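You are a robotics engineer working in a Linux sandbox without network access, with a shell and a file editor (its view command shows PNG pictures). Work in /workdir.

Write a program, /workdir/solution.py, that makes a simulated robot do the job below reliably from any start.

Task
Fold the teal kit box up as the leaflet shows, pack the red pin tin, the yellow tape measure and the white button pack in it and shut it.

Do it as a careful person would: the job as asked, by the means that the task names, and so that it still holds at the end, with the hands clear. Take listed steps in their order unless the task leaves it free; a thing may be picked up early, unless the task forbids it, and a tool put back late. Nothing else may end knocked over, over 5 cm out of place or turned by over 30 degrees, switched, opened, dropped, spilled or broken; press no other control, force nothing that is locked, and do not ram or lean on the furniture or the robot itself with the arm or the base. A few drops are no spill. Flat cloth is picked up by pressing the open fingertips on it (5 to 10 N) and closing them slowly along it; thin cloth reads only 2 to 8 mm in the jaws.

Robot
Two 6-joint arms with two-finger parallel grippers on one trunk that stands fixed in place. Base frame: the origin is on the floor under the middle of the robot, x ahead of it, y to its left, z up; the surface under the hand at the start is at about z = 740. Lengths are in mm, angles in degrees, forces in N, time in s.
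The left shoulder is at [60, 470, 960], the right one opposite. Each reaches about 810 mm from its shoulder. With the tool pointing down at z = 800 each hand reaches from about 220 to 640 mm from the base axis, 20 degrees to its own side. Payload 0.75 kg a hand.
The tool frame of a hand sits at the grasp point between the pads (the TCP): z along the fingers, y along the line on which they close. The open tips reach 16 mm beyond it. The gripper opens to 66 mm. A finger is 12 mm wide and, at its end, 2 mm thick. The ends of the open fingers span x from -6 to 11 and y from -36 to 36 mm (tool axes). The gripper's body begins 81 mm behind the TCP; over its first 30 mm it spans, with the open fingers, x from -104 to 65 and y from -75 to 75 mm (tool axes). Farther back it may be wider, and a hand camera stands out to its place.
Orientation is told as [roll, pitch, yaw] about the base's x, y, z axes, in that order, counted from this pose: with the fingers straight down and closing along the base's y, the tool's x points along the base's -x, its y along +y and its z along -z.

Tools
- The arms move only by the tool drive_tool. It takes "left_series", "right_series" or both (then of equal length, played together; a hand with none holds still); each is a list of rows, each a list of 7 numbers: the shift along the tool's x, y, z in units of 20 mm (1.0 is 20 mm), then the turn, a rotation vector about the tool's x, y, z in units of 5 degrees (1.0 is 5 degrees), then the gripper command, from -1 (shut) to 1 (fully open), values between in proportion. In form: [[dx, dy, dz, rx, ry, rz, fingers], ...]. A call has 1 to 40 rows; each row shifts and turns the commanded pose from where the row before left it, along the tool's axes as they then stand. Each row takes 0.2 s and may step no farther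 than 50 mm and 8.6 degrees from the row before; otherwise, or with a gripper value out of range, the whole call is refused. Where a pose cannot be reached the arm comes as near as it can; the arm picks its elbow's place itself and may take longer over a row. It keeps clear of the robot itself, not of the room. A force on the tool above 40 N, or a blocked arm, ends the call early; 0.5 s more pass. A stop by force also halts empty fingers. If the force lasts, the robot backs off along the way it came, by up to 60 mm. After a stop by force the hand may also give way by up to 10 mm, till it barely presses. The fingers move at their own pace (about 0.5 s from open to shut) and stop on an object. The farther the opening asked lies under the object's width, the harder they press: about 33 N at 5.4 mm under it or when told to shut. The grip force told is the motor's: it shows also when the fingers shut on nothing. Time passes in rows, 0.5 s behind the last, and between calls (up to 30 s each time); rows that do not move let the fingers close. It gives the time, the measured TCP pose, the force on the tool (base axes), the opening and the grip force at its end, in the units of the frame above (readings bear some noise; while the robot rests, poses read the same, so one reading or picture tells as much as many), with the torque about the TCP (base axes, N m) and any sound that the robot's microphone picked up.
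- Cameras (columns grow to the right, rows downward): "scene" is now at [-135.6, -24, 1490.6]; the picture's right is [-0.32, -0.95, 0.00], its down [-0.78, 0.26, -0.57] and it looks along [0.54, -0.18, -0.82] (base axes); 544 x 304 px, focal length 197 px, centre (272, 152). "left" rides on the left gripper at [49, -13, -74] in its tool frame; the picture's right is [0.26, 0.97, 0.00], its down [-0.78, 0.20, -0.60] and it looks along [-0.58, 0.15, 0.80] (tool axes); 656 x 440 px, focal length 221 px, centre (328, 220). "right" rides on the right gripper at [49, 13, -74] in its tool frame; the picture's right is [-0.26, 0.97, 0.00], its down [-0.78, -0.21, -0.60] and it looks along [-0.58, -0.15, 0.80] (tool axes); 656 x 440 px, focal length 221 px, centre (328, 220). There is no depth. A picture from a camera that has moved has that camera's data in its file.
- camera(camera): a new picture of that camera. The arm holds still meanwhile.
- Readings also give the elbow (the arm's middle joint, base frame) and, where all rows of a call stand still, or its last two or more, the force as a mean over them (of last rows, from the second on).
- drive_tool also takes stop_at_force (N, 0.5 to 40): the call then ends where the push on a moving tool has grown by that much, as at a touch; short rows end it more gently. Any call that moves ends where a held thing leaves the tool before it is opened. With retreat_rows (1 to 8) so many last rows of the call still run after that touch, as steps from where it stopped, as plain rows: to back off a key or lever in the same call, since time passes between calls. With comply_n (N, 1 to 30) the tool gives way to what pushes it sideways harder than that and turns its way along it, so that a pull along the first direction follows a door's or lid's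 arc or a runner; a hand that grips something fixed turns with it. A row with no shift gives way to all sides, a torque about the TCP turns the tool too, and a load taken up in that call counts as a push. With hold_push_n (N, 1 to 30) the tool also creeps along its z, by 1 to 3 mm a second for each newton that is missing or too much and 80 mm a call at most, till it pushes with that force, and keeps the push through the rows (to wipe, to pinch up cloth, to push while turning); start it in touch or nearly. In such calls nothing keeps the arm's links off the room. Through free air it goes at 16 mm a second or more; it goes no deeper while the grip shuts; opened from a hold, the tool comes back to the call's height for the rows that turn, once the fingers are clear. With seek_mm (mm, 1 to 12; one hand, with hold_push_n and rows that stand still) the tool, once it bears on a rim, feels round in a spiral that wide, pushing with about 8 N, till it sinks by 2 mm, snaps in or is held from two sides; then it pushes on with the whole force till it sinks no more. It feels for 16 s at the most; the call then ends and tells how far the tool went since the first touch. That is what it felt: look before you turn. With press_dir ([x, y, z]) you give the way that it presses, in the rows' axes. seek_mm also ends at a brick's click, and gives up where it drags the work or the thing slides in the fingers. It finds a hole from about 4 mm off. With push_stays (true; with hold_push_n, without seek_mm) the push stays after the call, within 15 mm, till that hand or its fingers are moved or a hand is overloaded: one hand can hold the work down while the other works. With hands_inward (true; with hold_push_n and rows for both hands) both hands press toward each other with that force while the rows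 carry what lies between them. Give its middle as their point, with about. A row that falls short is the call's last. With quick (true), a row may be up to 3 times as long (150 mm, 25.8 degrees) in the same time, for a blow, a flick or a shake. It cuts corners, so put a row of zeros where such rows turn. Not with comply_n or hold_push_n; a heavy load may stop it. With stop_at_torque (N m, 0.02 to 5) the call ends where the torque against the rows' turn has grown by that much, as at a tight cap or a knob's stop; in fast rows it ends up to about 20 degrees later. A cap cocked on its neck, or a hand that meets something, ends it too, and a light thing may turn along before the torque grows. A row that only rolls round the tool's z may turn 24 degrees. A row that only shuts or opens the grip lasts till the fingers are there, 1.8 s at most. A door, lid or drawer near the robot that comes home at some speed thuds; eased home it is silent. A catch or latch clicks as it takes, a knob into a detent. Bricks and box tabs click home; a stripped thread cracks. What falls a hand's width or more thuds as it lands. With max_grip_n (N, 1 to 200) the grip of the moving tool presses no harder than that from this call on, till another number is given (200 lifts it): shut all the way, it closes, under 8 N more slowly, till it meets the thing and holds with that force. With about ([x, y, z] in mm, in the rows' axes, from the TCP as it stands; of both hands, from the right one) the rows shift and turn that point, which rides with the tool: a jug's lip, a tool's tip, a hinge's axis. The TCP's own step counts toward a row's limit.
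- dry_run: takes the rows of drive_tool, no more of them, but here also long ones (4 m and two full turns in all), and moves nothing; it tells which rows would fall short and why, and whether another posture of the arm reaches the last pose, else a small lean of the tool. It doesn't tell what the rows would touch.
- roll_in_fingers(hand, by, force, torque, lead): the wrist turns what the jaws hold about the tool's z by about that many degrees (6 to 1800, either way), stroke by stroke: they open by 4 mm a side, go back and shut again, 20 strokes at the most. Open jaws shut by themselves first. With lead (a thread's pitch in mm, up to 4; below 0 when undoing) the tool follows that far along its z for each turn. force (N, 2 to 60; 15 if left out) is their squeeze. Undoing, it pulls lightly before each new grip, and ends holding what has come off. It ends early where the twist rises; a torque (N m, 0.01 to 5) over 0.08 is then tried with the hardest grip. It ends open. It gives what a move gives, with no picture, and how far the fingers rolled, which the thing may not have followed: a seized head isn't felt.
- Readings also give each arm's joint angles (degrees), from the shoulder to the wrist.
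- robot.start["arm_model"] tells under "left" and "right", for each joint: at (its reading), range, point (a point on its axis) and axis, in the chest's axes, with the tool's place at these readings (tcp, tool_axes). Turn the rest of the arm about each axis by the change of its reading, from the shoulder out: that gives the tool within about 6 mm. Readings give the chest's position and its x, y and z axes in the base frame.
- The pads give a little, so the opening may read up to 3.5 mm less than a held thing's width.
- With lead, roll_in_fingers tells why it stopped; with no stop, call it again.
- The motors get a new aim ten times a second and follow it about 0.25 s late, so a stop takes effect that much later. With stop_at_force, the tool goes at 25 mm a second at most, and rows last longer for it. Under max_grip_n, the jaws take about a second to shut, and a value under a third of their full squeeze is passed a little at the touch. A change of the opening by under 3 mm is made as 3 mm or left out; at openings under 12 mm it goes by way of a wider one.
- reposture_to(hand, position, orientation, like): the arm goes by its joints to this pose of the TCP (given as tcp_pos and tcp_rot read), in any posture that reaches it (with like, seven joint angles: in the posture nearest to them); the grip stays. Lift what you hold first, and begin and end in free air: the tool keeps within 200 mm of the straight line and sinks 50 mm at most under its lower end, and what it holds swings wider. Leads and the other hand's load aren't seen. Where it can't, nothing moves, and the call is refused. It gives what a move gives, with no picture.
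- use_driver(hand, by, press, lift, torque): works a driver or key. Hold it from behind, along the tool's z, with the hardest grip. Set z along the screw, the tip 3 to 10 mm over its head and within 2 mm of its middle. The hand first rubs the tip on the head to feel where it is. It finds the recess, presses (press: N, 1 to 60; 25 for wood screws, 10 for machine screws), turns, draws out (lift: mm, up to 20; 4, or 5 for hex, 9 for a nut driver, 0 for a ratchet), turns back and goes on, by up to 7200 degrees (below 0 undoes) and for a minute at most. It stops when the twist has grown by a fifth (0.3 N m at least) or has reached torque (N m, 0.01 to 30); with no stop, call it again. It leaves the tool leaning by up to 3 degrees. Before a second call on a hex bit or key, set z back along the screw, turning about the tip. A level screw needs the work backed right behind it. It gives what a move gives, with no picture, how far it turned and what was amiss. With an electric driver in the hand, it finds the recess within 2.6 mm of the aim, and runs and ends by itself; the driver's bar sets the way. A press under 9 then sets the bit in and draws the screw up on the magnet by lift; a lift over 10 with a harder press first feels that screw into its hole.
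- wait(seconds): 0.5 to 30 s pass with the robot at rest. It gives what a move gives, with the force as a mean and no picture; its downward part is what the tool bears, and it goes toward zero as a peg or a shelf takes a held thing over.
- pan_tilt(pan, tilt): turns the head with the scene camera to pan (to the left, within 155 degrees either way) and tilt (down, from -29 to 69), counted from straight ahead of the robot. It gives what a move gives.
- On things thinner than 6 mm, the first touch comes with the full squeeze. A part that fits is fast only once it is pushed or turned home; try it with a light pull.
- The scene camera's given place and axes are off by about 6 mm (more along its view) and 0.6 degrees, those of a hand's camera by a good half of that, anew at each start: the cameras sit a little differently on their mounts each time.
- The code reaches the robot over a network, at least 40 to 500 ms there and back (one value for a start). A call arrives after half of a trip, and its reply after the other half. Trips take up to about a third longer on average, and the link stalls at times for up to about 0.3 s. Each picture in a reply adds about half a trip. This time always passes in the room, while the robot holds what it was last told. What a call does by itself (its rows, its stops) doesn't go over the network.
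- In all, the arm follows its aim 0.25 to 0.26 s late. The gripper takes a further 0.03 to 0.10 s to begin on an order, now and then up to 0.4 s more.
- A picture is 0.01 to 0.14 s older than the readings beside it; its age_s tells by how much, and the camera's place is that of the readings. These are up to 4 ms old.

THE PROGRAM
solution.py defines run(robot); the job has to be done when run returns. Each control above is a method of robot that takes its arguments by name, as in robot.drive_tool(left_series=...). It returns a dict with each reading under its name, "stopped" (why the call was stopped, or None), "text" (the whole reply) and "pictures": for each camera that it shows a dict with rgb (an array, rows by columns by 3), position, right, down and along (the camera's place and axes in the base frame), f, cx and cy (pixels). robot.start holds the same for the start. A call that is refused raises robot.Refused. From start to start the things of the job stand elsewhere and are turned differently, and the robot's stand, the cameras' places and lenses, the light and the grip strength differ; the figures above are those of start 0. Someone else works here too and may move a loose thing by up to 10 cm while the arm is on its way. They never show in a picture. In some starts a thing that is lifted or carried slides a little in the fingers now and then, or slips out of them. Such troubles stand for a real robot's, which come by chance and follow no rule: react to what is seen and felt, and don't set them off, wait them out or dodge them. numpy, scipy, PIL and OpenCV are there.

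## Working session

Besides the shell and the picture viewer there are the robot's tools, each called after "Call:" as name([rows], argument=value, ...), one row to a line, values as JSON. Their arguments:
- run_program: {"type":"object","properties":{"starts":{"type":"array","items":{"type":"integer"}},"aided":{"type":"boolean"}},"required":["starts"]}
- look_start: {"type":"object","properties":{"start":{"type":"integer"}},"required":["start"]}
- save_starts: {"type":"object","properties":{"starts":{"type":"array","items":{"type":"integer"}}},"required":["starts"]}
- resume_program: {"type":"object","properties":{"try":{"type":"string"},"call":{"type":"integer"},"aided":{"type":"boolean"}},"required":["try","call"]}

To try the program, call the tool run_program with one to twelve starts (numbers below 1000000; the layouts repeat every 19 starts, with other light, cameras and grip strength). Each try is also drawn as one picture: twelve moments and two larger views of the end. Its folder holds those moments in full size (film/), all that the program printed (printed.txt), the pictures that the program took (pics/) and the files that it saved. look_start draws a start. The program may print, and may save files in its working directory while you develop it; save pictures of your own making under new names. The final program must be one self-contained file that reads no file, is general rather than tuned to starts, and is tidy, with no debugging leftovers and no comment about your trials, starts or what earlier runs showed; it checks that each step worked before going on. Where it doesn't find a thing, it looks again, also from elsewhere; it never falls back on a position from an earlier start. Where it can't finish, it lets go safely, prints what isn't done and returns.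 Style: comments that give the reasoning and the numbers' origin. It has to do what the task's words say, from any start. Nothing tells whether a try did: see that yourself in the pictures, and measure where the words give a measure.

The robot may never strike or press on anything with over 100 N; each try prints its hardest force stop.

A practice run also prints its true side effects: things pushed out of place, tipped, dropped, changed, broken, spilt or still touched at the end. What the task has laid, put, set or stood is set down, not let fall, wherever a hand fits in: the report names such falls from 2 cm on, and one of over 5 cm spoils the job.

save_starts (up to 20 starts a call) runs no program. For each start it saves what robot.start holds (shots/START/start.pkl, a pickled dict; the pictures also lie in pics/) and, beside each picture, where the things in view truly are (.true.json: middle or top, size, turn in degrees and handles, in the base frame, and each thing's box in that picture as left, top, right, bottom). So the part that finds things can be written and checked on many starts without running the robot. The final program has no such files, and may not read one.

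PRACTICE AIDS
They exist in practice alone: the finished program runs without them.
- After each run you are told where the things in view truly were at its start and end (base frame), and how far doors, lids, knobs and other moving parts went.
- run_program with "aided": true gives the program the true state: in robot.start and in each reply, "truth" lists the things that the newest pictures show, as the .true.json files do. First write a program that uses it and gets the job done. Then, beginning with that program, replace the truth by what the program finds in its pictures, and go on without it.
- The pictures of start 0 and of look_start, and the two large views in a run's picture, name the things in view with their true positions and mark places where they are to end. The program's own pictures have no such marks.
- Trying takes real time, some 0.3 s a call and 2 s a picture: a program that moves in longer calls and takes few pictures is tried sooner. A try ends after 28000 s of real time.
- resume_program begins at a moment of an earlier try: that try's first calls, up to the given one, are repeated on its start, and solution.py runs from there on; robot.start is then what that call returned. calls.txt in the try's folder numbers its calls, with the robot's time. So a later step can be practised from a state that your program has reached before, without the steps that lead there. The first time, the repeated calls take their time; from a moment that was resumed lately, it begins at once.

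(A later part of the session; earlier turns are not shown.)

```bash
cd /workdir/dev; cat d_4tray.py r.py devtools.py lib1.py t5.py off.py lg build.sh
```

```text
# ---------------------------------------------------------------------------------------------
# The ears and the front wall: one hand holds the floor down while the other folds.
# ---------------------------------------------------------------------------------------------
HOLDING_PRESS = 17.0
EARS = ('far back ear', 'near back ear', 'far front ear', 'near front ear')


def crease_moment(name, now, bend):
    """What it takes (N mm) to bend a crease that rests at one angle to another."""
    panel = PANELS[name]
    return CREASE_STIFFNESS * np.ptp(panel.outline @ panel.axis[:2]) * max(bend - max(now, SET_SHARE * (bend - SET_FROM)), 0)


def ear_poses(box, name, angles, elevation=55, spin=0):
    """The open hand straddles an ear's end, and the tip of its outer finger takes the ear round. It pushes
    low down and far out: a push at the rim would fold the side, on which the ear hangs, instead."""
    panel, lever, poses = PANELS[name], 47.0, []
    s, t = np.sign(panel.outline[0])
    for angle in angles:
        bent = box.but({name: angle, panel.parent: np.interp(angle, [30, 90], [box[panel.parent], 87])})
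        outside = -bent.frame(name)[1][:, 2]
        R = aim(box['yaw'] - 90 * t + s * t * np.interp(angle, [60, 135], [0, 35]), elevation, spin)
        finger, upper = R[:, 1] * np.sign(R[:, 1] @ box.R[:, 0] * s), R[:, 0] * np.sign(R[2, 0])
        tip = bent.at(s * np.interp(angle, [0, 60, 140], [107, 113, 102]), t * (EAR_CREASE + lever), 0, name) - 4.7 * upper
        opening = np.interp(angle, [15, 90], [40, 16])
        poses.append(Pose(tip - finger * opening / 2, R, opening, -outside * crease_moment(name, box[name], angle) / lever - Z * np.interp(angle, [60, 100], [0, 2])))
    return poses


def front_poses(box, u, tilt, steps):
    """The right hand's upper finger takes the inner wall up, over and down. Its lower finger comes
    to lie against the front wall on the way, so that the two end by pinching the double wall."""
    V, start, poses = box.R[:, 1], box['inner'], []
    for step in steps:
        def at(*values):
            return np.interp(step, np.arange(7), values)
        front = at(box['front'], max(box['front'], 30), 60, 90, 90, 90, 90)
        top = max(box['top'], at(0, 14, 22, 35, 60, 80, 90))
        inner = max(start, at(start, start + 14, start + 22, 52, 60, 72, 90))
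        bent, elevation = box.but(dict(front=front, top=top, inner=inner)), at(56, 56, 56, 56, 74, 88, 90)
        R = rot(V, tilt) @ aim(box['yaw'] + 90, elevation, -90)
        across = R[:, 1] * np.sign(R[:, 1] @ V)
        # The rim rides 12 mm up the finger's back, which is 23 degrees steeper than the hand, till the wall is steeper still.
        slope = np.radians(max(elevation + 23, front + top + inner))
        tip = bent.at(u, INNER_END, 0, 'inner') - 12 * (np.sin(slope) * Z - np.cos(slope) * V) - at(2, 2, 2, 1, 0, 0, 0) * across
        local = box.local(tip)
        opening = min((local[2] - 5) / max(across[2], 0.01), 56) if step < 3 else (local[1] + HALF_DEPTH + CARD / 2) / (across @ V)
        push = at(2, 3, 4, 4, 4, 3, 0) * V - at(0, -1, 2, 6, 6, 4, 2) * Z
        poses.append(Pose(tip - across * max(opening, 0) / 2, R, max(opening, 0), push))
    return poses


class Tray(Folder):
    def best_hold(self, hand, box, spots, points, others):
        """How a hand can press on the floor, clear of some points and of the other hand's poses."""
        best = (-np.inf, None)
        for u, v in spots:
            for elevation, spin in ((70, 0), (58, 0), (80, 0), (66, 90), (66, -90), (48, 0)):
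                point = box.at(u, v, CARD)
                pose = touching(point, aim(facing(hand, point), elevation, spin), 0, -HOLDING_PRESS * Z)
                margin = self.margin(hand, pose, points)
                if margin > best[0]:
                    margin = min(margin, *(hands_gap(pose, other) for other in others))
                if margin > best[0]:
                    best = (margin, pose)
                if margin > 8:
                    return best
        return best

    def hold(self, hand, pose):
        free = pose.but(push=0 * Z)
        self.go(hand, free.shifted(12 * Z), within=2)
        self.body.move(hand, free, pose, step=4)

    def let_go(self, hand):
        arm = self.arms[hand]
        free = arm.pose.but(opening=arm.goal.opening)
        self.body.move(hand, free.but(push=arm.goal.push / 2), free, free.shifted(20 * Z), step=6)

    def best_ear(self, box, name):
        """Margin, the pushing hand and its tilt, and the holding hand and its pose."""
        u, v = np.sign(PANELS[name].outline[0])
        pusher, holder = HANDS if v > 0 else HANDS[::-1]
        points, best = raised(box, [name, PANELS[name].parent]), (-np.inf,)
        for tilt in (12, 24):
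            poses = ear_poses(box, name, tilt, (min(box[name], 60) - 15, 45, 95, 150))
            margin = min(self.margin(pusher, pose, points) for pose in poses)
            if margin > max(best[0], -10):
                spots = [(-u * across, -v * along) for along in (30, 52, 5) for across in (20, 50, -15)]
                room, hold = self.best_hold(holder, box, spots, raised(box), poses)
                if min(margin, room) > best[0]:
                    best = (min(margin, room), pusher, tilt, holder, hold)
            if best[0] > 8:
                break
        return best

    def push_ear(self, name, bend):
        self.make_room(lambda box: self.best_ear(box, name)[0])
        margin, pusher, tilt, holder, hold = self.best_ear(self.box, name)
        log('EAR', name, 'from', round(self.box[name]), 'margin', round(margin), 'hold', self.box.local(hold.p), 'el', round(np.degrees(np.arcsin(-hold.R[2, 2]))), 'tilt', tilt)
        now = self.box[name]
        poses = ear_poses(self.box, name, tilt, np.linspace(now - 15, bend, 24))
        self.park(holder) if hands_gap(self.arms[holder].goal, poses[0].shifted(60 * Z)) < 10 else None
        self.go(pusher, poses[0].shifted(55 * Z))
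        self.hold(holder, hold)
        self.body.fly(pusher, poses[0], step=10, within=2)
        self.body.move(pusher, *poses[:8], step=12); say(self.body, pusher, 'third', self.box)
        self.body.move(pusher, *poses[8:16], step=12); say(self.body, pusher, 'mid', self.box)
        self.body.move(pusher, *poses[16:], poses[-1], step=6); say(self.body, pusher, 'end', self.box)
        back = ear_poses(self.box.but({name: SET_SHARE * (bend - SET_FROM)}), name, tilt, np.linspace(bend, 65, 8))
        self.body.move(pusher, *back, back[-1].shifted(60 * Z), step=10)
        self.let_go(holder)
        self.observe(pusher, holder)

    def best_front(self, box):
        points, best = raised(box, ['front', 'top', 'inner']), (-np.inf,)
        for tilt in (0, -10, -20):
            poses = front_poses(box, 0, tilt, (0, 2, 3, 4, 5, 6))
            margin = min(self.margin('right', pose, points[points[:, 2] > TABLE + 60]) for pose in poses)
            if margin > best[0]:
                spots = [(u, v) for v in (20, 40, 55, 100) for u in (0, 40, -40)]
                room, hold = self.best_hold('left', box, spots, points, poses)
                if min(margin, room) > best[0]:
                    best = (min(margin, room), tilt, hold)
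            if best[0] > 8:
                break
        return best

    def roll_front(self):
        self.make_room(lambda box: self.best_front(box)[0])
        margin, tilt, hold = self.best_front(self.box)
        log('FRONT margin', round(margin), 'tilt', tilt, 'hold', self.box.local(hold.p))
        body, poses = self.body, front_poses(self.box, 0, tilt, np.linspace(0, 6, 37))
        first = poses[0].but(push=0 * Z).shifted(-12 * self.box.R[:, 1])
        self.go('right', first.shifted(30 * Z))
        self.hold('left', hold)
        body.fly('right', first, step=10, within=2); body.look('scene'); body.look('left')
        body.heard = ''
        for i in range(0, 36, 3):
            body.move('right', *poses[i:i + 4], step=6, max_grip_n=30); say(body, 'right', f'{i / 6 + .5} w={poses[i + 3].opening:.0f}', self.box)
            if i % 6 == 3: body.look('left')
        body.play({'right': [poses[-1].but(opening=0)] * 5}, max_grip_n=200); say(body, 'right', 'pinch', self.box); body.look('left')
        loose = self.arms['right'].pose.but(opening=30)
        body.move('right', loose, loose, loose.shifted(70 * Z), step=8)
        self.let_go('left')
        self.observe('right', 'left')
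class Job(Tray):
    def holder(self, hand, u, v, el=50, spin=0):
        return touching(self.box.at(u, v, CARD), aim(self.box['yaw'] - 90 * SIDE[hand], el, spin), 0, -HOLDING_PRESS * Z)
    def ear(self, name, bend):
        box = self.box; t = np.sign(PANELS[name].outline[0][1]); pusher, holder = HANDS if t > 0 else HANDS[::-1]
        poses = ear_poses(box, name, np.linspace(box[name] - 15, bend, 25)); hold = self.holder(holder, 0, -45 * t)
        log('EAR', name, [round(self.margin(pusher, p, raised(box, [name, PANELS[name].parent]))) for p in poses[::6]], round(self.margin(holder, hold, raised(box))), round(min(hands_gap(p, hold) for p in poses)))
        if DRY: self.box = box.but({name: 75}); return
        self.park(holder)
        self.go(pusher, poses[0].shifted(55 * Z)); self.hold(holder, hold)
        self.body.fly(pusher, poses[0], step=10, within=2); self.body.look(pusher); self.body.look('scene')
        off = np.zeros(3)
        for i in range(0, 24, 4):
            self.body.move(pusher, *[p.shifted(off) for p in poses[i + 1:i + 5]], step=6); miss = poses[i + 4].p - self.arms[pusher].pose.p; off = np.clip(off + 0.6 * miss, -10, 10); st = self.body.robot.state()
            log('  ', round(box[name] - 15 + (bend + 15 - box[name]) * (i + 4) / 24), 'miss', miss @ box.R, st.get(name), st.get(PANELS[name].parent))
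        back = [p.but(p=vec(*p.p[:2], poses[-1].p[2]) + off * Z) for p in ear_poses(box.but({name: 180}), name, np.linspace(bend, 50, 6))]
        self.body.move(pusher, *back, back[-1].shifted(60 * Z), step=10)
        self.let_go(holder); self.observe(pusher, holder)
    def best_front(self, box):
        poses = front_poses(box, 0, 0, (0, 2, 3, 4, 5, 6)); hold = self.holder('left', 0, 45)
        log([round(self.margin('right', p, raised(box, ['front', 'top', 'inner']))) for p in poses], round(self.margin('left', hold, raised(box))), [round(hands_gap(p, hold)) for p in poses])
        return 1, 0, hold
    def servo(self, hand, poses, offset, gain=0.7, limit=(12, 22, 10), tag='', **options):
        for pose in poses:
            self.body.move(hand, pose.shifted(self.box.R @ offset), step=5, **options)
            miss = (pose.p - self.arms[hand].pose.p) @ self.box.R
            p = self.arms[hand].pose; V = self.box.R[:, 1]; st = self.body.robot.state()
            log(self.body.robot.n, tag, 'L', self.box.local(p.finger(-V - Z))[1:], 'U', self.box.local(p.finger(V + Z))[1:], 'miss', miss, 'off', offset, 'F', self.arms[hand].force @ self.box.R, 'g', self.body.reply[hand + '_gripper_force'], '|',
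                *[f'{k[:1] if " " not in k else "e"}={st.get(k)}' for k in ('y', 'front', 'top', 'inner', 'far', 'near', 'far front ear', 'near front ear')])
            if miss[2] < -16: break
            offset = np.clip(offset + gain * miss, -np.array(limit), limit)
        return offset
    def two_tips(self, L, U, push):
        box = self.box; d = vec(*U) - L
        R = aim(box['yaw'] + 90, 90 - np.degrees(np.arctan2(d[1], d[0])), -90)
        return Pose(box.at(0, *(vec(*U) + L) / 2), R, np.linalg.norm(d), box.R @ vec(0, *push))
    def roll(self):
        body, box = self.body, self.box
        edge = box.local(box.at(0, INNER_END, 0, 'inner'))[1:]; U0 = vec(edge[0] + 1, max(edge[1] - 7, 10))
        keys = [(U0 - (20, 6), U0 - (12, -1), (0, 0)), (U0 - (8, 7), U0, (2, 0)), ((-182, 22), (-162, 41), (2, 1)), ((-160, 40), (-130, 67), (2, 1)), ((-127, 49), (-91, 81), (3, -1)), ((-108, 48), (-72, 81), (3, -3)),
                ((-97, 45), (-61, 78), (3, -5)), ((-91, 42), (-53, 73), (2, -7)), ((-89, 42), (-49, 67), (2, -8)), ((-88.5, 42), (-47.5, 61), (2, -9)), ((-88, 42), (-47, 54), (3, -9)), ((-86.5, 41), (-47, 47), (4, -9)), ((-84, 40), (-48, 41), (5, -9)),
                ((-81, 34), (-53, 34), (6, -10)), ((-79, 27), (-60, 27), (7, -10)), ((-78, 22), (-66, 22), (7, -10))]
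        poses = [self.two_tips(*k) for k in keys]; hold = self.holder('left', 0, 45)
        log([round(self.margin('right', p, raised(box, ['front', 'top', 'inner']))) for p in poses], [round(hands_gap(p, hold)) for p in poses])
        if DRY: return
        self.go('right', poses[0].shifted(30 * Z)); self.hold('left', hold); body.fly('right', poses[0], step=10, within=2)
        self.observe('right'); body.heard = ''
        off = self.servo('right', poses[1:], np.zeros(3), gain=0.8, max_grip_n=25)
        off = self.servo('right', [poses[-1].but(opening=0)] * 2, off, tag='pinch', max_grip_n=200)
        save(self, 'pinched')
        loose = self.arms['right'].pose.but(opening=30)
        body.move('right', loose, loose, step=8); say(body, 'right', 'loose', box)
        body.move('right', loose.shifted(70 * Z), step=8)
        self.let_go('left'); self.observe('right', 'left')
DRY = False
def ridge(job):
    box = job.box; best = []
    for u in (-70, -55, 55, 70):
        for head in (-90, -70, -110, -50):
            for el in (40, 50, 60):
                for spin in (0, 90, -90, 180):
                    p = touching(box.at(u, -71, 56), aim(box['yaw'] + head, el, spin), 0, -30 * Z)
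                    best.append((min(hands_gap(p, job.arms['right'].pose), job.margin('left', p, raised(box, ['front', 'top', 'inner', 'far front ear', 'near front ear']))), u, head, el, spin, p))
    best.sort(key=lambda b: -b[0]); log([b[:5] for b in best[:6]]); return best[0][-1]
def run(robot):
    job = job_from(robot, '027', 'pinched'); body = job.body; job.box = job.box.but(dict(x=366, y=83)); body.heard = ''
    keys = [((-79, 25), (-53, 25), (5, 0)), ((-79, 36), (-53, 36), (5, 3)), ((-79, 46), (-53, 46), (5, 0)), ((-79, 38), (-54, 38), (5, -14)), ((-78.5, 30), (-57, 30), (5, -16)), ((-78, 24), (-60, 24), (5, -16)), ((-78, 18), (-63, 18), (5, -16)), ((-78, 12), (-67, 12), (5, -16))]
    poses = [job.two_tips(*k) for k in keys]
    off = job.servo('right', poses, vec(4, -4, 0), gain=0.5, max_grip_n=25)
    off = job.servo('right', [poses[-1].but(opening=0)], off, tag='pinch', max_grip_n=200)
    save(job, 'pinched')
    if 'click' not in body.heard:
        side = job.two_tips((-78, 20), (-64, 20), (6, 0)); body.move('right', side, side.shifted(job.box.R[:, 0] * 52)); body.move('right', side.shifted(job.box.R[:, 0] * 52).but(opening=0)); say(body, 'right', 'side', job.box)
        p = ridge(job); job.let_go('left'); job.box = job.box.but(dict(front=90, top=70, inner=110))
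        body.fly('left', job.arms['left'].goal.shifted(55 * Z), p.but(push=0 * Z).shifted(job.box.R[:, 1] * 80 + 25 * Z), p.but(push=0 * Z).shifted(10 * Z), step=12, within=2)
        for f in (0, 8, 16, 24, 32):
            body.move('left', p.but(push=-f * Z), step=4); say(body, 'left', f, job.box)
            if 'click' in body.heard: break
        job.let_go('left')
    loose = job.arms['right'].pose.but(opening=30)
    body.move('right', loose, loose, step=8); say(body, 'right', 'loose', job.box)
    body.move('right', loose.shifted(70 * Z), step=8)
    job.let_go('left'); job.observe('right', 'left'); save(job, 'front')


# ------------------------------- development only -------------------------------
import pickle, glob, time
np.set_printoptions(suppress=True, precision=1, linewidth=200)
LOG = open('log.txt', 'w')
def log(*a): print(*a, file=LOG, flush=True)
SHORT = {'left side': 'near', 'right side': 'far', 'left front ear': 'near front ear', 'right front ear': 'far front ear', 'left back ear': 'near back ear',
         'right back ear': 'far back ear', 'front wall': 'front', 'wall top': 'top', 'inner wall': 'inner', 'back wall': 'back', 'lid': 'lid', 'left lid wing': 'near wing', 'right lid wing': 'far wing'}
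class Spy:
    def __init__(s, robot, n=0):
        s.robot = robot; s.start = robot.start; s.Refused = robot.Refused; s.n = n; s.truth = robot.start.get('truth'); s.rec = []; s.last = robot.start; s.bad = 0
    def __getattr__(s, name):
        def call(**kw):
            r = getattr(s.robot, name)(**kw); s.n += 1; s.truth = r.get('truth', s.truth)
            if 'left_tcp_pos' in r: s.last = r
            s.rec.append((s.n, name, {k: v for k, v in r.items() if k not in ('pictures', 'text')}))
            extra = [l for l in r['text'].split('\n') if not l.startswith(('t:', 'left_', 'right_', 'chest', 'left joints', 'right joints', 'head', 'taken', 'stops so far'))]
            if extra: log('   !', s.n, str(extra)[:200]); s.bad = s.bad + 1 if 'out of reach' in str(extra) else 0
            if s.bad > 2: raise RuntimeError('out of reach')
            return r
        return call
    def state(s):
        out = {}
        for t in s.truth or []:
            if t['name'] == 'teal kit box': out.update(x=t['centre'][0], y=t['centre'][1], yaw=t['yaw'], z=t['centre'][2], tilt=t['tilt'])
            elif 'now' in t: out[SHORT.get(t['name'][13:], 'tuck' if 'tuck' in t['name'] or 'flap' in t['name'] else t['name'])] = t['now']
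        return out
    def brief(s):
        st = s.state(); ab = lambda k: ''.join(w[0] for w in k.split()).upper() if ' ' in k else k
        return ' '.join(f'{ab(k)}={v:g}' for k, v in sorted(st.items(), key=lambda kv: (kv[0] not in ('x', 'y', 'yaw'), kv[0])) if k in ('x', 'y', 'yaw') or (abs(v) > .5 if k != 'z' else v > 742))
DATA = []
def say(body, hand, tag='', box=None):
    a = body.arms[hand]; DATA.append((hand, a.q, joint_angles(hand, *a.command), a.force, np.array(body.reply[hand + '_wrist_torque']))); pickle.dump(DATA, open('data.pkl', 'wb'))
    a = body.arms[hand]; R = np.eye(3) if box is None else box.R
    log(body.robot.n, hand[0], tag, 'tip', a.pose.p if box is None else box.local(a.pose.p), 'err', (a.pose.p - a.goal.p) @ R, 'F', a.force @ R, 'o', a.opening, 'g', body.reply[hand + '_gripper_force'], '|', body.robot.brief())
import sys, types
def _mod():
    m = types.ModuleType('solmod'); sys.modules['solmod'] = m
    for k, v in list(globals().items()):
        if isinstance(v, type) and v.__module__ in (__name__, 'solmod'): v.__module__ = 'solmod'; setattr(m, k, v)
    for k in ('Folder', 'Tray', 'Packer', 'Lid', 'Job'):
        if not hasattr(m, k): setattr(m, k, Room)
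def checkpoint(name, obj, body):
    _mod(); r, rep = body.robot, body.reply; body.robot = None; body.reply = {k: v for k, v in rep.items() if k != 'pictures'}
    pickle.dump((r.n, obj), open(f'ck_{name}.pkl', 'wb')); body.robot = r; body.reply = rep; log('CHECKPOINT', name, 'call', r.n)
def restore(run, name):
    _mod(); n, obj = pickle.load(open(glob.glob(f'/workdir/runs/{run}*/ck_{name}.pkl')[0], 'rb'))
    for o in (obj if isinstance(obj, tuple) else (obj.body,)):
        if isinstance(o, Body):
            for a in o.arms.values(): a.goal = Pose(**vars(a.goal))
    return n, obj
def truebox(body):
    body.look('scene'); st = body.robot.state(); return Box({k: v for k, v in st.items() if k not in ('z', 'tilt')})
def probe(body, h, st, name, tag):
    a = body.arms[h]; s = body.robot.state(); now = Box({k: v for k, v in s.items() if k not in ('z', 'tilt')}); p = a.pose
    c = now.at(*PANELS[name].crease[:2], CARD); inner, outer = p.finger(-st.outward) - c, p.finger(st.outward) - c
    log(' ', body.robot.n, tag, 'lean', round(np.degrees(np.arcsin(abs(p.R[2, 1])))), 'in', vec(inner @ st.outward, inner[2]), 'o', a.opening, 'th', s.get(name), 'g', body.reply[h + '_gripper_force'], 'F', a.force, 'xy', s['x'], s['y'], s['yaw'])
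def true_observe(self, *hands):
    st = {}
    for h in (*hands, 'scene'):
        self.body.look(h); st.update(self.body.robot.state())
        for t in self.body.robot.truth:
            if t['name'] == 'box leaflet': self.leaflet = Leaflet(vec(*t['centre']) - rot(Z, t['yaw'] + 90) @ X * 96, t['yaw'] + 90)
            if t['name'] == 'notions board': self.board = Board(t['centre'], t['yaw'])
    self.box = self.box.but({k: v for k, v in st.items() if k not in ('z', 'tilt')}); log('   ->', self.body.robot.n, self.body.robot.brief())
Room.observe = true_observe
def job_from(robot, run, name):
    n, obj = restore(run, name)
    if isinstance(obj, tuple):
        job = Job(obj[0]); job.box = obj[1]; job.leaflet = Leaflet((536, 147), -2); job.board = Board((372, -203), -121)
    else:
        job = Job(obj.body); vars(job).update(vars(obj))
    job.body.robot = Spy(robot, n); return job
def save(job, name): checkpoint(name, job, job.body)
exec(open('/workdir/dev/off.py').read())
DRY = True; log = print
job = job_from(Stub, '027', 'pinched'); p0 = job.arms['right'].pose
for tilt in (-28, 28):
    pose = p0.turned(job.box.R[:, 1], tilt, p0.p); q = job.arms['right'].joints(pose)
    if q is None: print(tilt, 'no'); continue
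    job.arms['right'].q = q; print(tilt, job.margin('right', pose, raised(job.box, ['front', 'top', 'inner', 'far front ear', 'near front ear']))); ridge(job)
# offline harness: the built solution's definitions, with a stub robot
import os
os.makedirs('/tmp/off', exist_ok=True); os.chdir('/tmp/off')
exec(open('/workdir/solution.py').read())
class Stub: start = {}; Refused = Exception
#!/bin/bash
d=$(ls -d /workdir/runs/${1:-}* | tail -1); echo $d; sed 's/  */ /g; s/\[ /[/g; s/ \]/]/g' $d/log.txt | cut -c1-${2:-260}; tail -c 1500 $d/printed.txt
#!/bin/bash
cd /workdir/dev; cat a_core.py b_vision.py c_motion.py $(ls d_*.py 2>/dev/null) devtools.py "$@" > ../solution.py; python3 -m py_compile ../solution.py
```

View /workdir/start0/pics/000_scene.png

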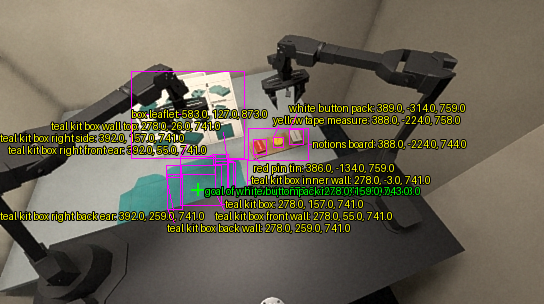

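```bash
cd /workdir; ls; ls runs; ls v; ls runs/027_start16 runs/027_start16/film; cat dev/b_vision.py
```

```text
__pycache__
dev
pics
runs
shots
solution.py
start0
v
002_start1
003_start8
004_start3
005_start6
006_start3
007_start16
008_start16
009_start16
010_start16
011_start16
012_start16
013_start16
014_start16
015_start16
016_start16
017_start16
018_start16
019_start16
020_start16
021_start16
022_start16
023_start16
024_start16
025_start16
026_start16
027_start16
028_start16
leaf.png
lefts.png
m.png
m1.png
scenes0.png
scenes1.png
runs/027_start16:
calls.txt
ck_ears.pkl
ck_front.pkl
ck_pinched.pkl
ck_placed.pkl
data.pkl
film
film.png
log.txt
pics
printed.txt
solution.py

runs/027_start16/film:
00_930s.png
01_1069s.png
02_1130s.png
03_1209s.png
04_1267s.png
05_1296s.png
06_1340s.png
07_1362s.png
08_1405s.png
09_1448s.png
10_1458s.png
11_1492s.png


# ---------------------------------------------------------------------------------------------
# Seeing. The box is found by fitting the edges of its model to the pictures.
# ---------------------------------------------------------------------------------------------
class View:
    """One picture, with the joint readings of the hand that took it (None for the scene camera)."""

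    def __init__(self, name, picture, q=None, opening=None):
        self.name, self.q, self.opening = name, q, opening
        self.f, self.centre = picture['f'], vec(picture['cx'], picture['cy']) - 0.5
        self.given = (np.array(picture['position'], float),
                      np.array([picture['right'], picture['down'], picture['along']], float).T)
        self.rgb = np.asarray(picture['rgb'], np.float32)
        self.height, self.width = self.rgb.shape[:2]
        smooth = cv2.GaussianBlur(self.rgb, (0, 0), 1.0)
        # Teal lacks red. The ratio tells card from table in any light; the difference places an edge.
        self.excess = self.rgb[..., 1:].mean(2) - self.rgb[..., 0]
        self.bright = self.rgb.max(2)
        self.teal = (smooth[..., 1:].mean(2) + 12) / (smooth[..., 0] + 12) > 1.32
        self.dark = (smooth.max(2) < 72) & ~self.teal

    def project(self, camera, points):
        local = (points - camera[0]) @ camera[1]
        return self.f * local[..., :2] / np.maximum(local[..., 2:], 1.0) + self.centre

    def depth(self, camera, points):
        return (points - camera[0]) @ camera[1][:, 2]

    def on_plane(self, camera, pixels, z):
        rays = np.concatenate([(pixels - self.centre) / self.f, np.ones_like(pixels[..., :1])], -1) @ camera[1].T
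        return camera[0] + rays * (z - camera[0][2]) / np.minimum(rays[..., 2:], -1e-3)

    def sample(self, image, pixels, outside=0.0):
        return map_coordinates(np.asarray(image, np.float32), [pixels[..., 1], pixels[..., 0]], order=1, cval=outside)

    def from_above(self, camera, image, z):
        """The image as a map of the plane at height z, on the cells of GRID; 0 where it isn't seen."""
        points = np.dstack([GRID, np.full(GRID.shape[:2], z)])
        return self.sample(image, self.project(camera, points)) * (self.depth(camera, points) > 20)

    def normals(self, camera, points, along, outward):
        """Where points of an edge show, and the picture's direction across the edge to its outer side."""
        at = self.project(camera, points)
        tangent = self.project(camera, points + along) - at
        normal = tangent[:, ::-1] * [1, -1] / np.maximum(np.linalg.norm(tangent, axis=1, keepdims=True), 1e-6)
        side = np.sum((self.project(camera, points + outward) - at) * normal, axis=1, keepdims=True)
        return at, normal * np.where(side < 0, -1, 1)

    def steps(self, image, at, normal, reach, allowed):
        """Looks across an edge, within reach pixels, for the steepest fall of the image that
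        allowed(pixels inside, pixels outside) admits. Gives its size and its place."""
        offsets = np.arange(-reach - 1.5, reach + 1.6, 0.5)
        line = at[:, None] + normal[:, None] * offsets[:, None]
        step = normal[:, None]
        fall = np.nan_to_num(self.sample(image, line - step, np.nan) - self.sample(image, line + step, np.nan))
        score = fall * allowed(line - 2.5 * step, line + 2.5 * step) * (1 - 0.4 * (offsets / (reach + 1.5)) ** 2)
        best = score[:, 3:-3].argmax(1)[:, None] + 3
        near = best + np.arange(-3, 4)
        weight = np.take_along_axis(fall, near, 1)
        weight = np.maximum(weight - 0.4 * weight[:, 3:4], 0) + 1e-9
        shift = (weight * offsets[near]).sum(1) / weight.sum(1)
        return np.take_along_axis(score, best, 1)[:, 0], at + normal * shift[:, None]


CELL = 4.0
GRID = np.dstack(np.meshgrid(np.arange(-60, 900, CELL), np.arange(-640, 720, CELL), indexing='ij'))


def edge_samples(panel, spacing=4.0):
    """Points along a panel's outline, with the outward direction there, in the blank's frame."""
    points, outward = [], []
    for a, b in zip(panel.outline, np.roll(panel.outline, -1, 0)):
        length = np.linalg.norm(b - a)
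        count = max(1, int((length - 4) / spacing))
        points += [[*(a + (b - a) * t), CARD / 2] for t in (2 + (np.arange(count) + 0.5) * (length - 4) / count) / length]
        outward += [[(b - a)[1] / length, (a - b)[0] / length, 0]] * count
    return np.array(points), np.array(outward)


EDGES = {name: edge_samples(panel) for name, panel in PANELS.items()}


def first_hit(box, origin, targets):
    """How far along the ray to each target (as a share of its length) the first panel is met."""
    nearest = np.full(len(targets), np.inf)
    for name, panel in PANELS.items():
        p, R = box.frame(name)
        start, rays = (origin - p) @ R, (targets - origin) @ R
        sides = np.roll(panel.outline, -1, 0) - panel.outline
        inward = sides[:, ::-1] * [-1, 1]
        for height in (0, CARD):
            share = (height - start[2]) / np.where(np.abs(rays[:, 2]) < 1e-9, 1e-9, rays[:, 2])
            met = start[:2] + rays[:, :2] * share[:, None]
            inside = np.all(met @ inward.T >= np.sum(panel.outline * inward, axis=1), axis=1) & (share > 0)
            nearest = np.where(inside, np.minimum(nearest, share), nearest)
    return nearest


class Outline:
    """The edge points of a box's model that a camera should see, and where they should show."""

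    def __init__(self, view, camera, box):
        names, flat, points, along, outward = [], [], [], [], []
        for name, (samples, out) in EDGES.items():
            p, R = box.frame(name)
            eye = (camera[0] - p) @ R - samples
            # Where the cut rim faces the camera the outline is the far face's edge, else the near one's.
            shown = samples + Z * (CARD / 2 * np.sign(eye[:, 2:]) * -np.sign(np.sum(eye * out, 1, keepdims=True)))
            names += [name] * len(samples)
            flat.append(shown)
            points.append(p + shown @ R.T)
            along.append(np.cross(Z, out) @ R.T)
            outward.append((out + (shown - samples)) @ R.T)
        names, flat, points, along, outward = np.array(names), *map(np.vstack, (flat, points, along, outward))
        at, normal = view.normals(camera, points, along, outward)
        depth = view.depth(camera, points)
        keep = (depth > 25) & np.all((at > 3) & (at < [view.width - 4, view.height - 4]), axis=1)
        # A ray just outside the edge shows what lies behind it: nothing of the box, or a farther panel.
        beside = np.c_[(at + 2.5 * normal - view.centre) / view.f, np.ones(len(at))] * depth[:, None]
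        behind = np.full(len(at), -np.inf)
        behind[keep] = (first_hit(box, camera[0], camera[0] + beside[keep] @ camera[1].T) - 1) * depth[keep]
        keep &= behind > 10
        self.names, self.flat, self.at, self.normal = names[keep], flat[keep], at[keep], normal[keep]
        self.against_room = np.isinf(behind[keep])


class Matches:
    """Edge points of the box's model, paired with the places where a picture shows them."""

    def __init__(self, view, camera, box, reach):
        outline = Outline(view, camera, box)

        def card_to_room(inside, outside):
            # A dark neighbour may be a finger in front of the card, so such edges are left out.
            return view.sample(view.teal, inside) * (1 - view.sample(view.teal | view.dark, outside, 1))

        size, found = view.steps(view.excess, outline.at, outline.normal, reach, card_to_room)
        keep = (size > 10) & outline.against_room
        self.view, self.found, self.normal = view, found[keep], outline.normal[keep]
        self.names, self.flat = outline.names[keep], outline.flat[keep]
        self.groups = [(name, self.names == name) for name in set(self.names)]

    def misses(self, camera, box):
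        points = np.zeros_like(self.flat)
        for name, rows in self.groups:
            p, R = box.frame(name)
            points[rows] = p + self.flat[rows] @ R.T
        return np.sum((self.view.project(camera, points) - self.found) * self.normal, axis=1)


def robust_fit(misses, spread, start, scale):
    """Least squares in which the pixel misses count less beyond scale, while each unknown is drawn
    to zero as its spread says. Gives the unknowns and their standard errors."""
    x = start.copy()
    for _ in range(4):
        miss = misses(x)
        slopes = np.column_stack([(misses(x + 0.01 * step) - miss) / 0.01 for step in np.eye(len(x))])
        # Neighbouring edge points err together, so each counts as if it were good to 1.5 px only.
        weight = 1 / (1 + (miss / scale) ** 2) / max(1.5, scale) ** 2
        normal = (slopes.T * weight) @ slopes + np.diag(spread ** -2.0)
        step = np.linalg.solve(normal, (slopes.T * weight) @ miss + x / spread ** 2)
        x -= step
        if np.abs(step).max() < 0.02:
            break
    return x, np.sqrt(np.diag(np.linalg.inv(normal)))


def moved(camera, x):
    return camera[0] + x[:3], turn_by(x[3:6]) @ camera[1]


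def search_blank(maps, yaws):
    """Slides the flat blank over a map that is positive on card and negative on bare table."""
    size, best = 181, (-np.inf, None)
    for yaw in yaws:
        box = Box(dict(x=0, y=0, yaw=yaw))
        shape = np.zeros((size, size), np.float32)
        for panel in PANELS.values():
            corners = np.array([box.at(u, v)[1::-1] for u, v in panel.outline]) / CELL + size // 2
            cv2.fillPoly(shape, [np.round(corners).astype(np.int32)], 1)
        shape -= (cv2.dilate(shape, np.ones((9, 9))) - shape) * 1.5
        score = cv2.filter2D(maps.astype(np.float32), -1, shape, borderType=cv2.BORDER_CONSTANT)
        cell = np.unravel_index(score.argmax(), score.shape)
        if score[cell] > best[0]:
            best = (score[cell], Box(dict(x=GRID[cell][0], y=GRID[cell][1], yaw=yaw)))
    return best


def card_map(view, camera):
    return view.from_above(camera, view.teal * 1.0 - (~view.teal & ~view.dark), TABLE + CARD)


def finger_edges(opening):
    """Points on the outlines of both fingers near their ends (tool frame, measured on the gripper)."""
    lines = [((9.0, 0.1, 16.5), (-0.4, 0.0, 16.5), 0.2, 0.8, 6), ((-0.4, 0.0, 16.5), (-19.0, 5.1, -35), 0.04, 0.9, 16),
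             ((9.0, 2.26, 17.2), (14.57, 13.72, -10), 0.06, 0.9, 14)]
    points, along, outward = [], [], []
    for s in (1, -1):
        for a, b, first, last, count in lines:
            a, b = [(vec(*end) + Y * opening / 2) * [1, s, 1] for end in (a, b)]
            on = a + (b - a) * np.linspace(first, last, count)[:, None]
            points.append(on)
            along.append(np.tile(unit(b - a), (count, 1)))
            outward.append((on - vec(0, s * (opening / 2 + 3), 0)) / 20)
    return map(np.vstack, (points, along, outward))


def find_mount(views):
    """How a hand's camera sits on its mount, from where the open fingers show in its pictures."""
    hand = views[0].name
    points, along, outward = finger_edges(views[0].opening)

    def mount(shift):
        return Calibration(hand, np.r_[np.zeros(9), shift, np.zeros(3)]).mount()

    # The fingers stand still in the picture while the room moves, so the brightest of all views is clean.
    light = np.log(np.max([view.bright for view in views], axis=0) + 30)
    view = views[0]
    _, normal = view.normals(mount(np.zeros(3)), points, along, outward)
    span = np.arange(-8, 8.1, 1.0)
    shifts = np.stack(np.meshgrid(span, span, span), -1).reshape(-1, 1, 3)
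    at = view.project(mount(np.zeros(3)), points - shifts)
    contrast = np.clip(view.sample(light, at + 2 * normal) - view.sample(light, at - 2 * normal), 0, 0.6)
    shift = shifts[contrast.sum(1).argmax(), 0]
    for reach in (3, 2):
        size, found = view.steps(-np.exp(light), view.project(mount(shift), points), normal, reach, lambda *_: 1)
        good = size > 15
        shift, _ = robust_fit(lambda x: 4 * np.sum(((view.project(mount(x), points) - found) * normal)[good], 1),
                              np.full(3, 3.0), shift, 2.0)
    return shift


def place_camera(view, camera, box):
    """Where a camera truly is, as the flat blank shows it, starting from a rough place."""
    _, seen = search_blank(card_map(view, camera), box['yaw'] + np.arange(-10, 10.1, 2.5))
    turn = box.R @ seen.R.T
    start = np.r_[box.origin + turn @ (camera[0] - seen.origin) - camera[0], turn_of(turn)]
    best = None
    for x in (start, np.zeros(6)):
        for reach in (16, 12, 8, 5, 3, 2):
            matches = Matches(view, moved(camera, x), box, reach)
            x, _ = robust_fit(lambda x: matches.misses(moved(camera, x), box), np.r_[[12.0] * 3, [3.5] * 3], x, reach / 3)
        count = np.sum(np.abs(matches.misses(moved(camera, x), box)) < 0.7)
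        if best is None or count > best[0]:
            best = (count, matches)
    return best


def calibrate(views, box):
    """Finds both arms' calibrations and the flat blank's place from pictures of the blank."""
    mounts = {hand: find_mount([view for view in views if view.name == hand]) for hand in HANDS}
    base = {hand: np.r_[np.zeros(9), mounts[hand], np.zeros(3)] for hand in HANDS}
    spread = Calibration.SPREAD.copy()
    spread[9:12] = 0.35

    def unpack(x):
        cals = {hand: Calibration(hand, base[hand] + x[15 * i:15 * i + 15]) for i, hand in enumerate(HANDS)}
        cameras = [cals[view.name].camera(view.q) if view.name in cals else moved(view.given, x[30:36])
                   for view in views]
        return cals, cameras, box.but({key: box[key] + d for key, d in zip(('x', 'y', 'yaw'), x[36:])})

    def misses(x):
        _, cameras, placed = unpack(x)
        return np.concatenate([m.misses(camera, placed) for m, camera in zip(matches, cameras)])

    spread = np.r_[spread, spread, [5.0] * 3, [0.5] * 3, 30, 30, 10]
    x = np.zeros(39)
    matches = [place_camera(view, camera, box)[1] for view, camera in zip(views, unpack(x)[1])]
    for scale in (20, 8, 3):
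        x, _ = robust_fit(misses, spread, x, scale)
    for reach in (5, 3, 2):
        _, cameras, placed = unpack(x)
        matches = [Matches(view, camera, placed, reach) for view, camera in zip(views, cameras)]
        x, _ = robust_fit(misses, spread, x, reach / 3)
    cals, cameras, placed = unpack(x)
    return cals, x[30:36], placed, [m.misses(camera, placed) for m, camera in zip(matches, cameras)]
```

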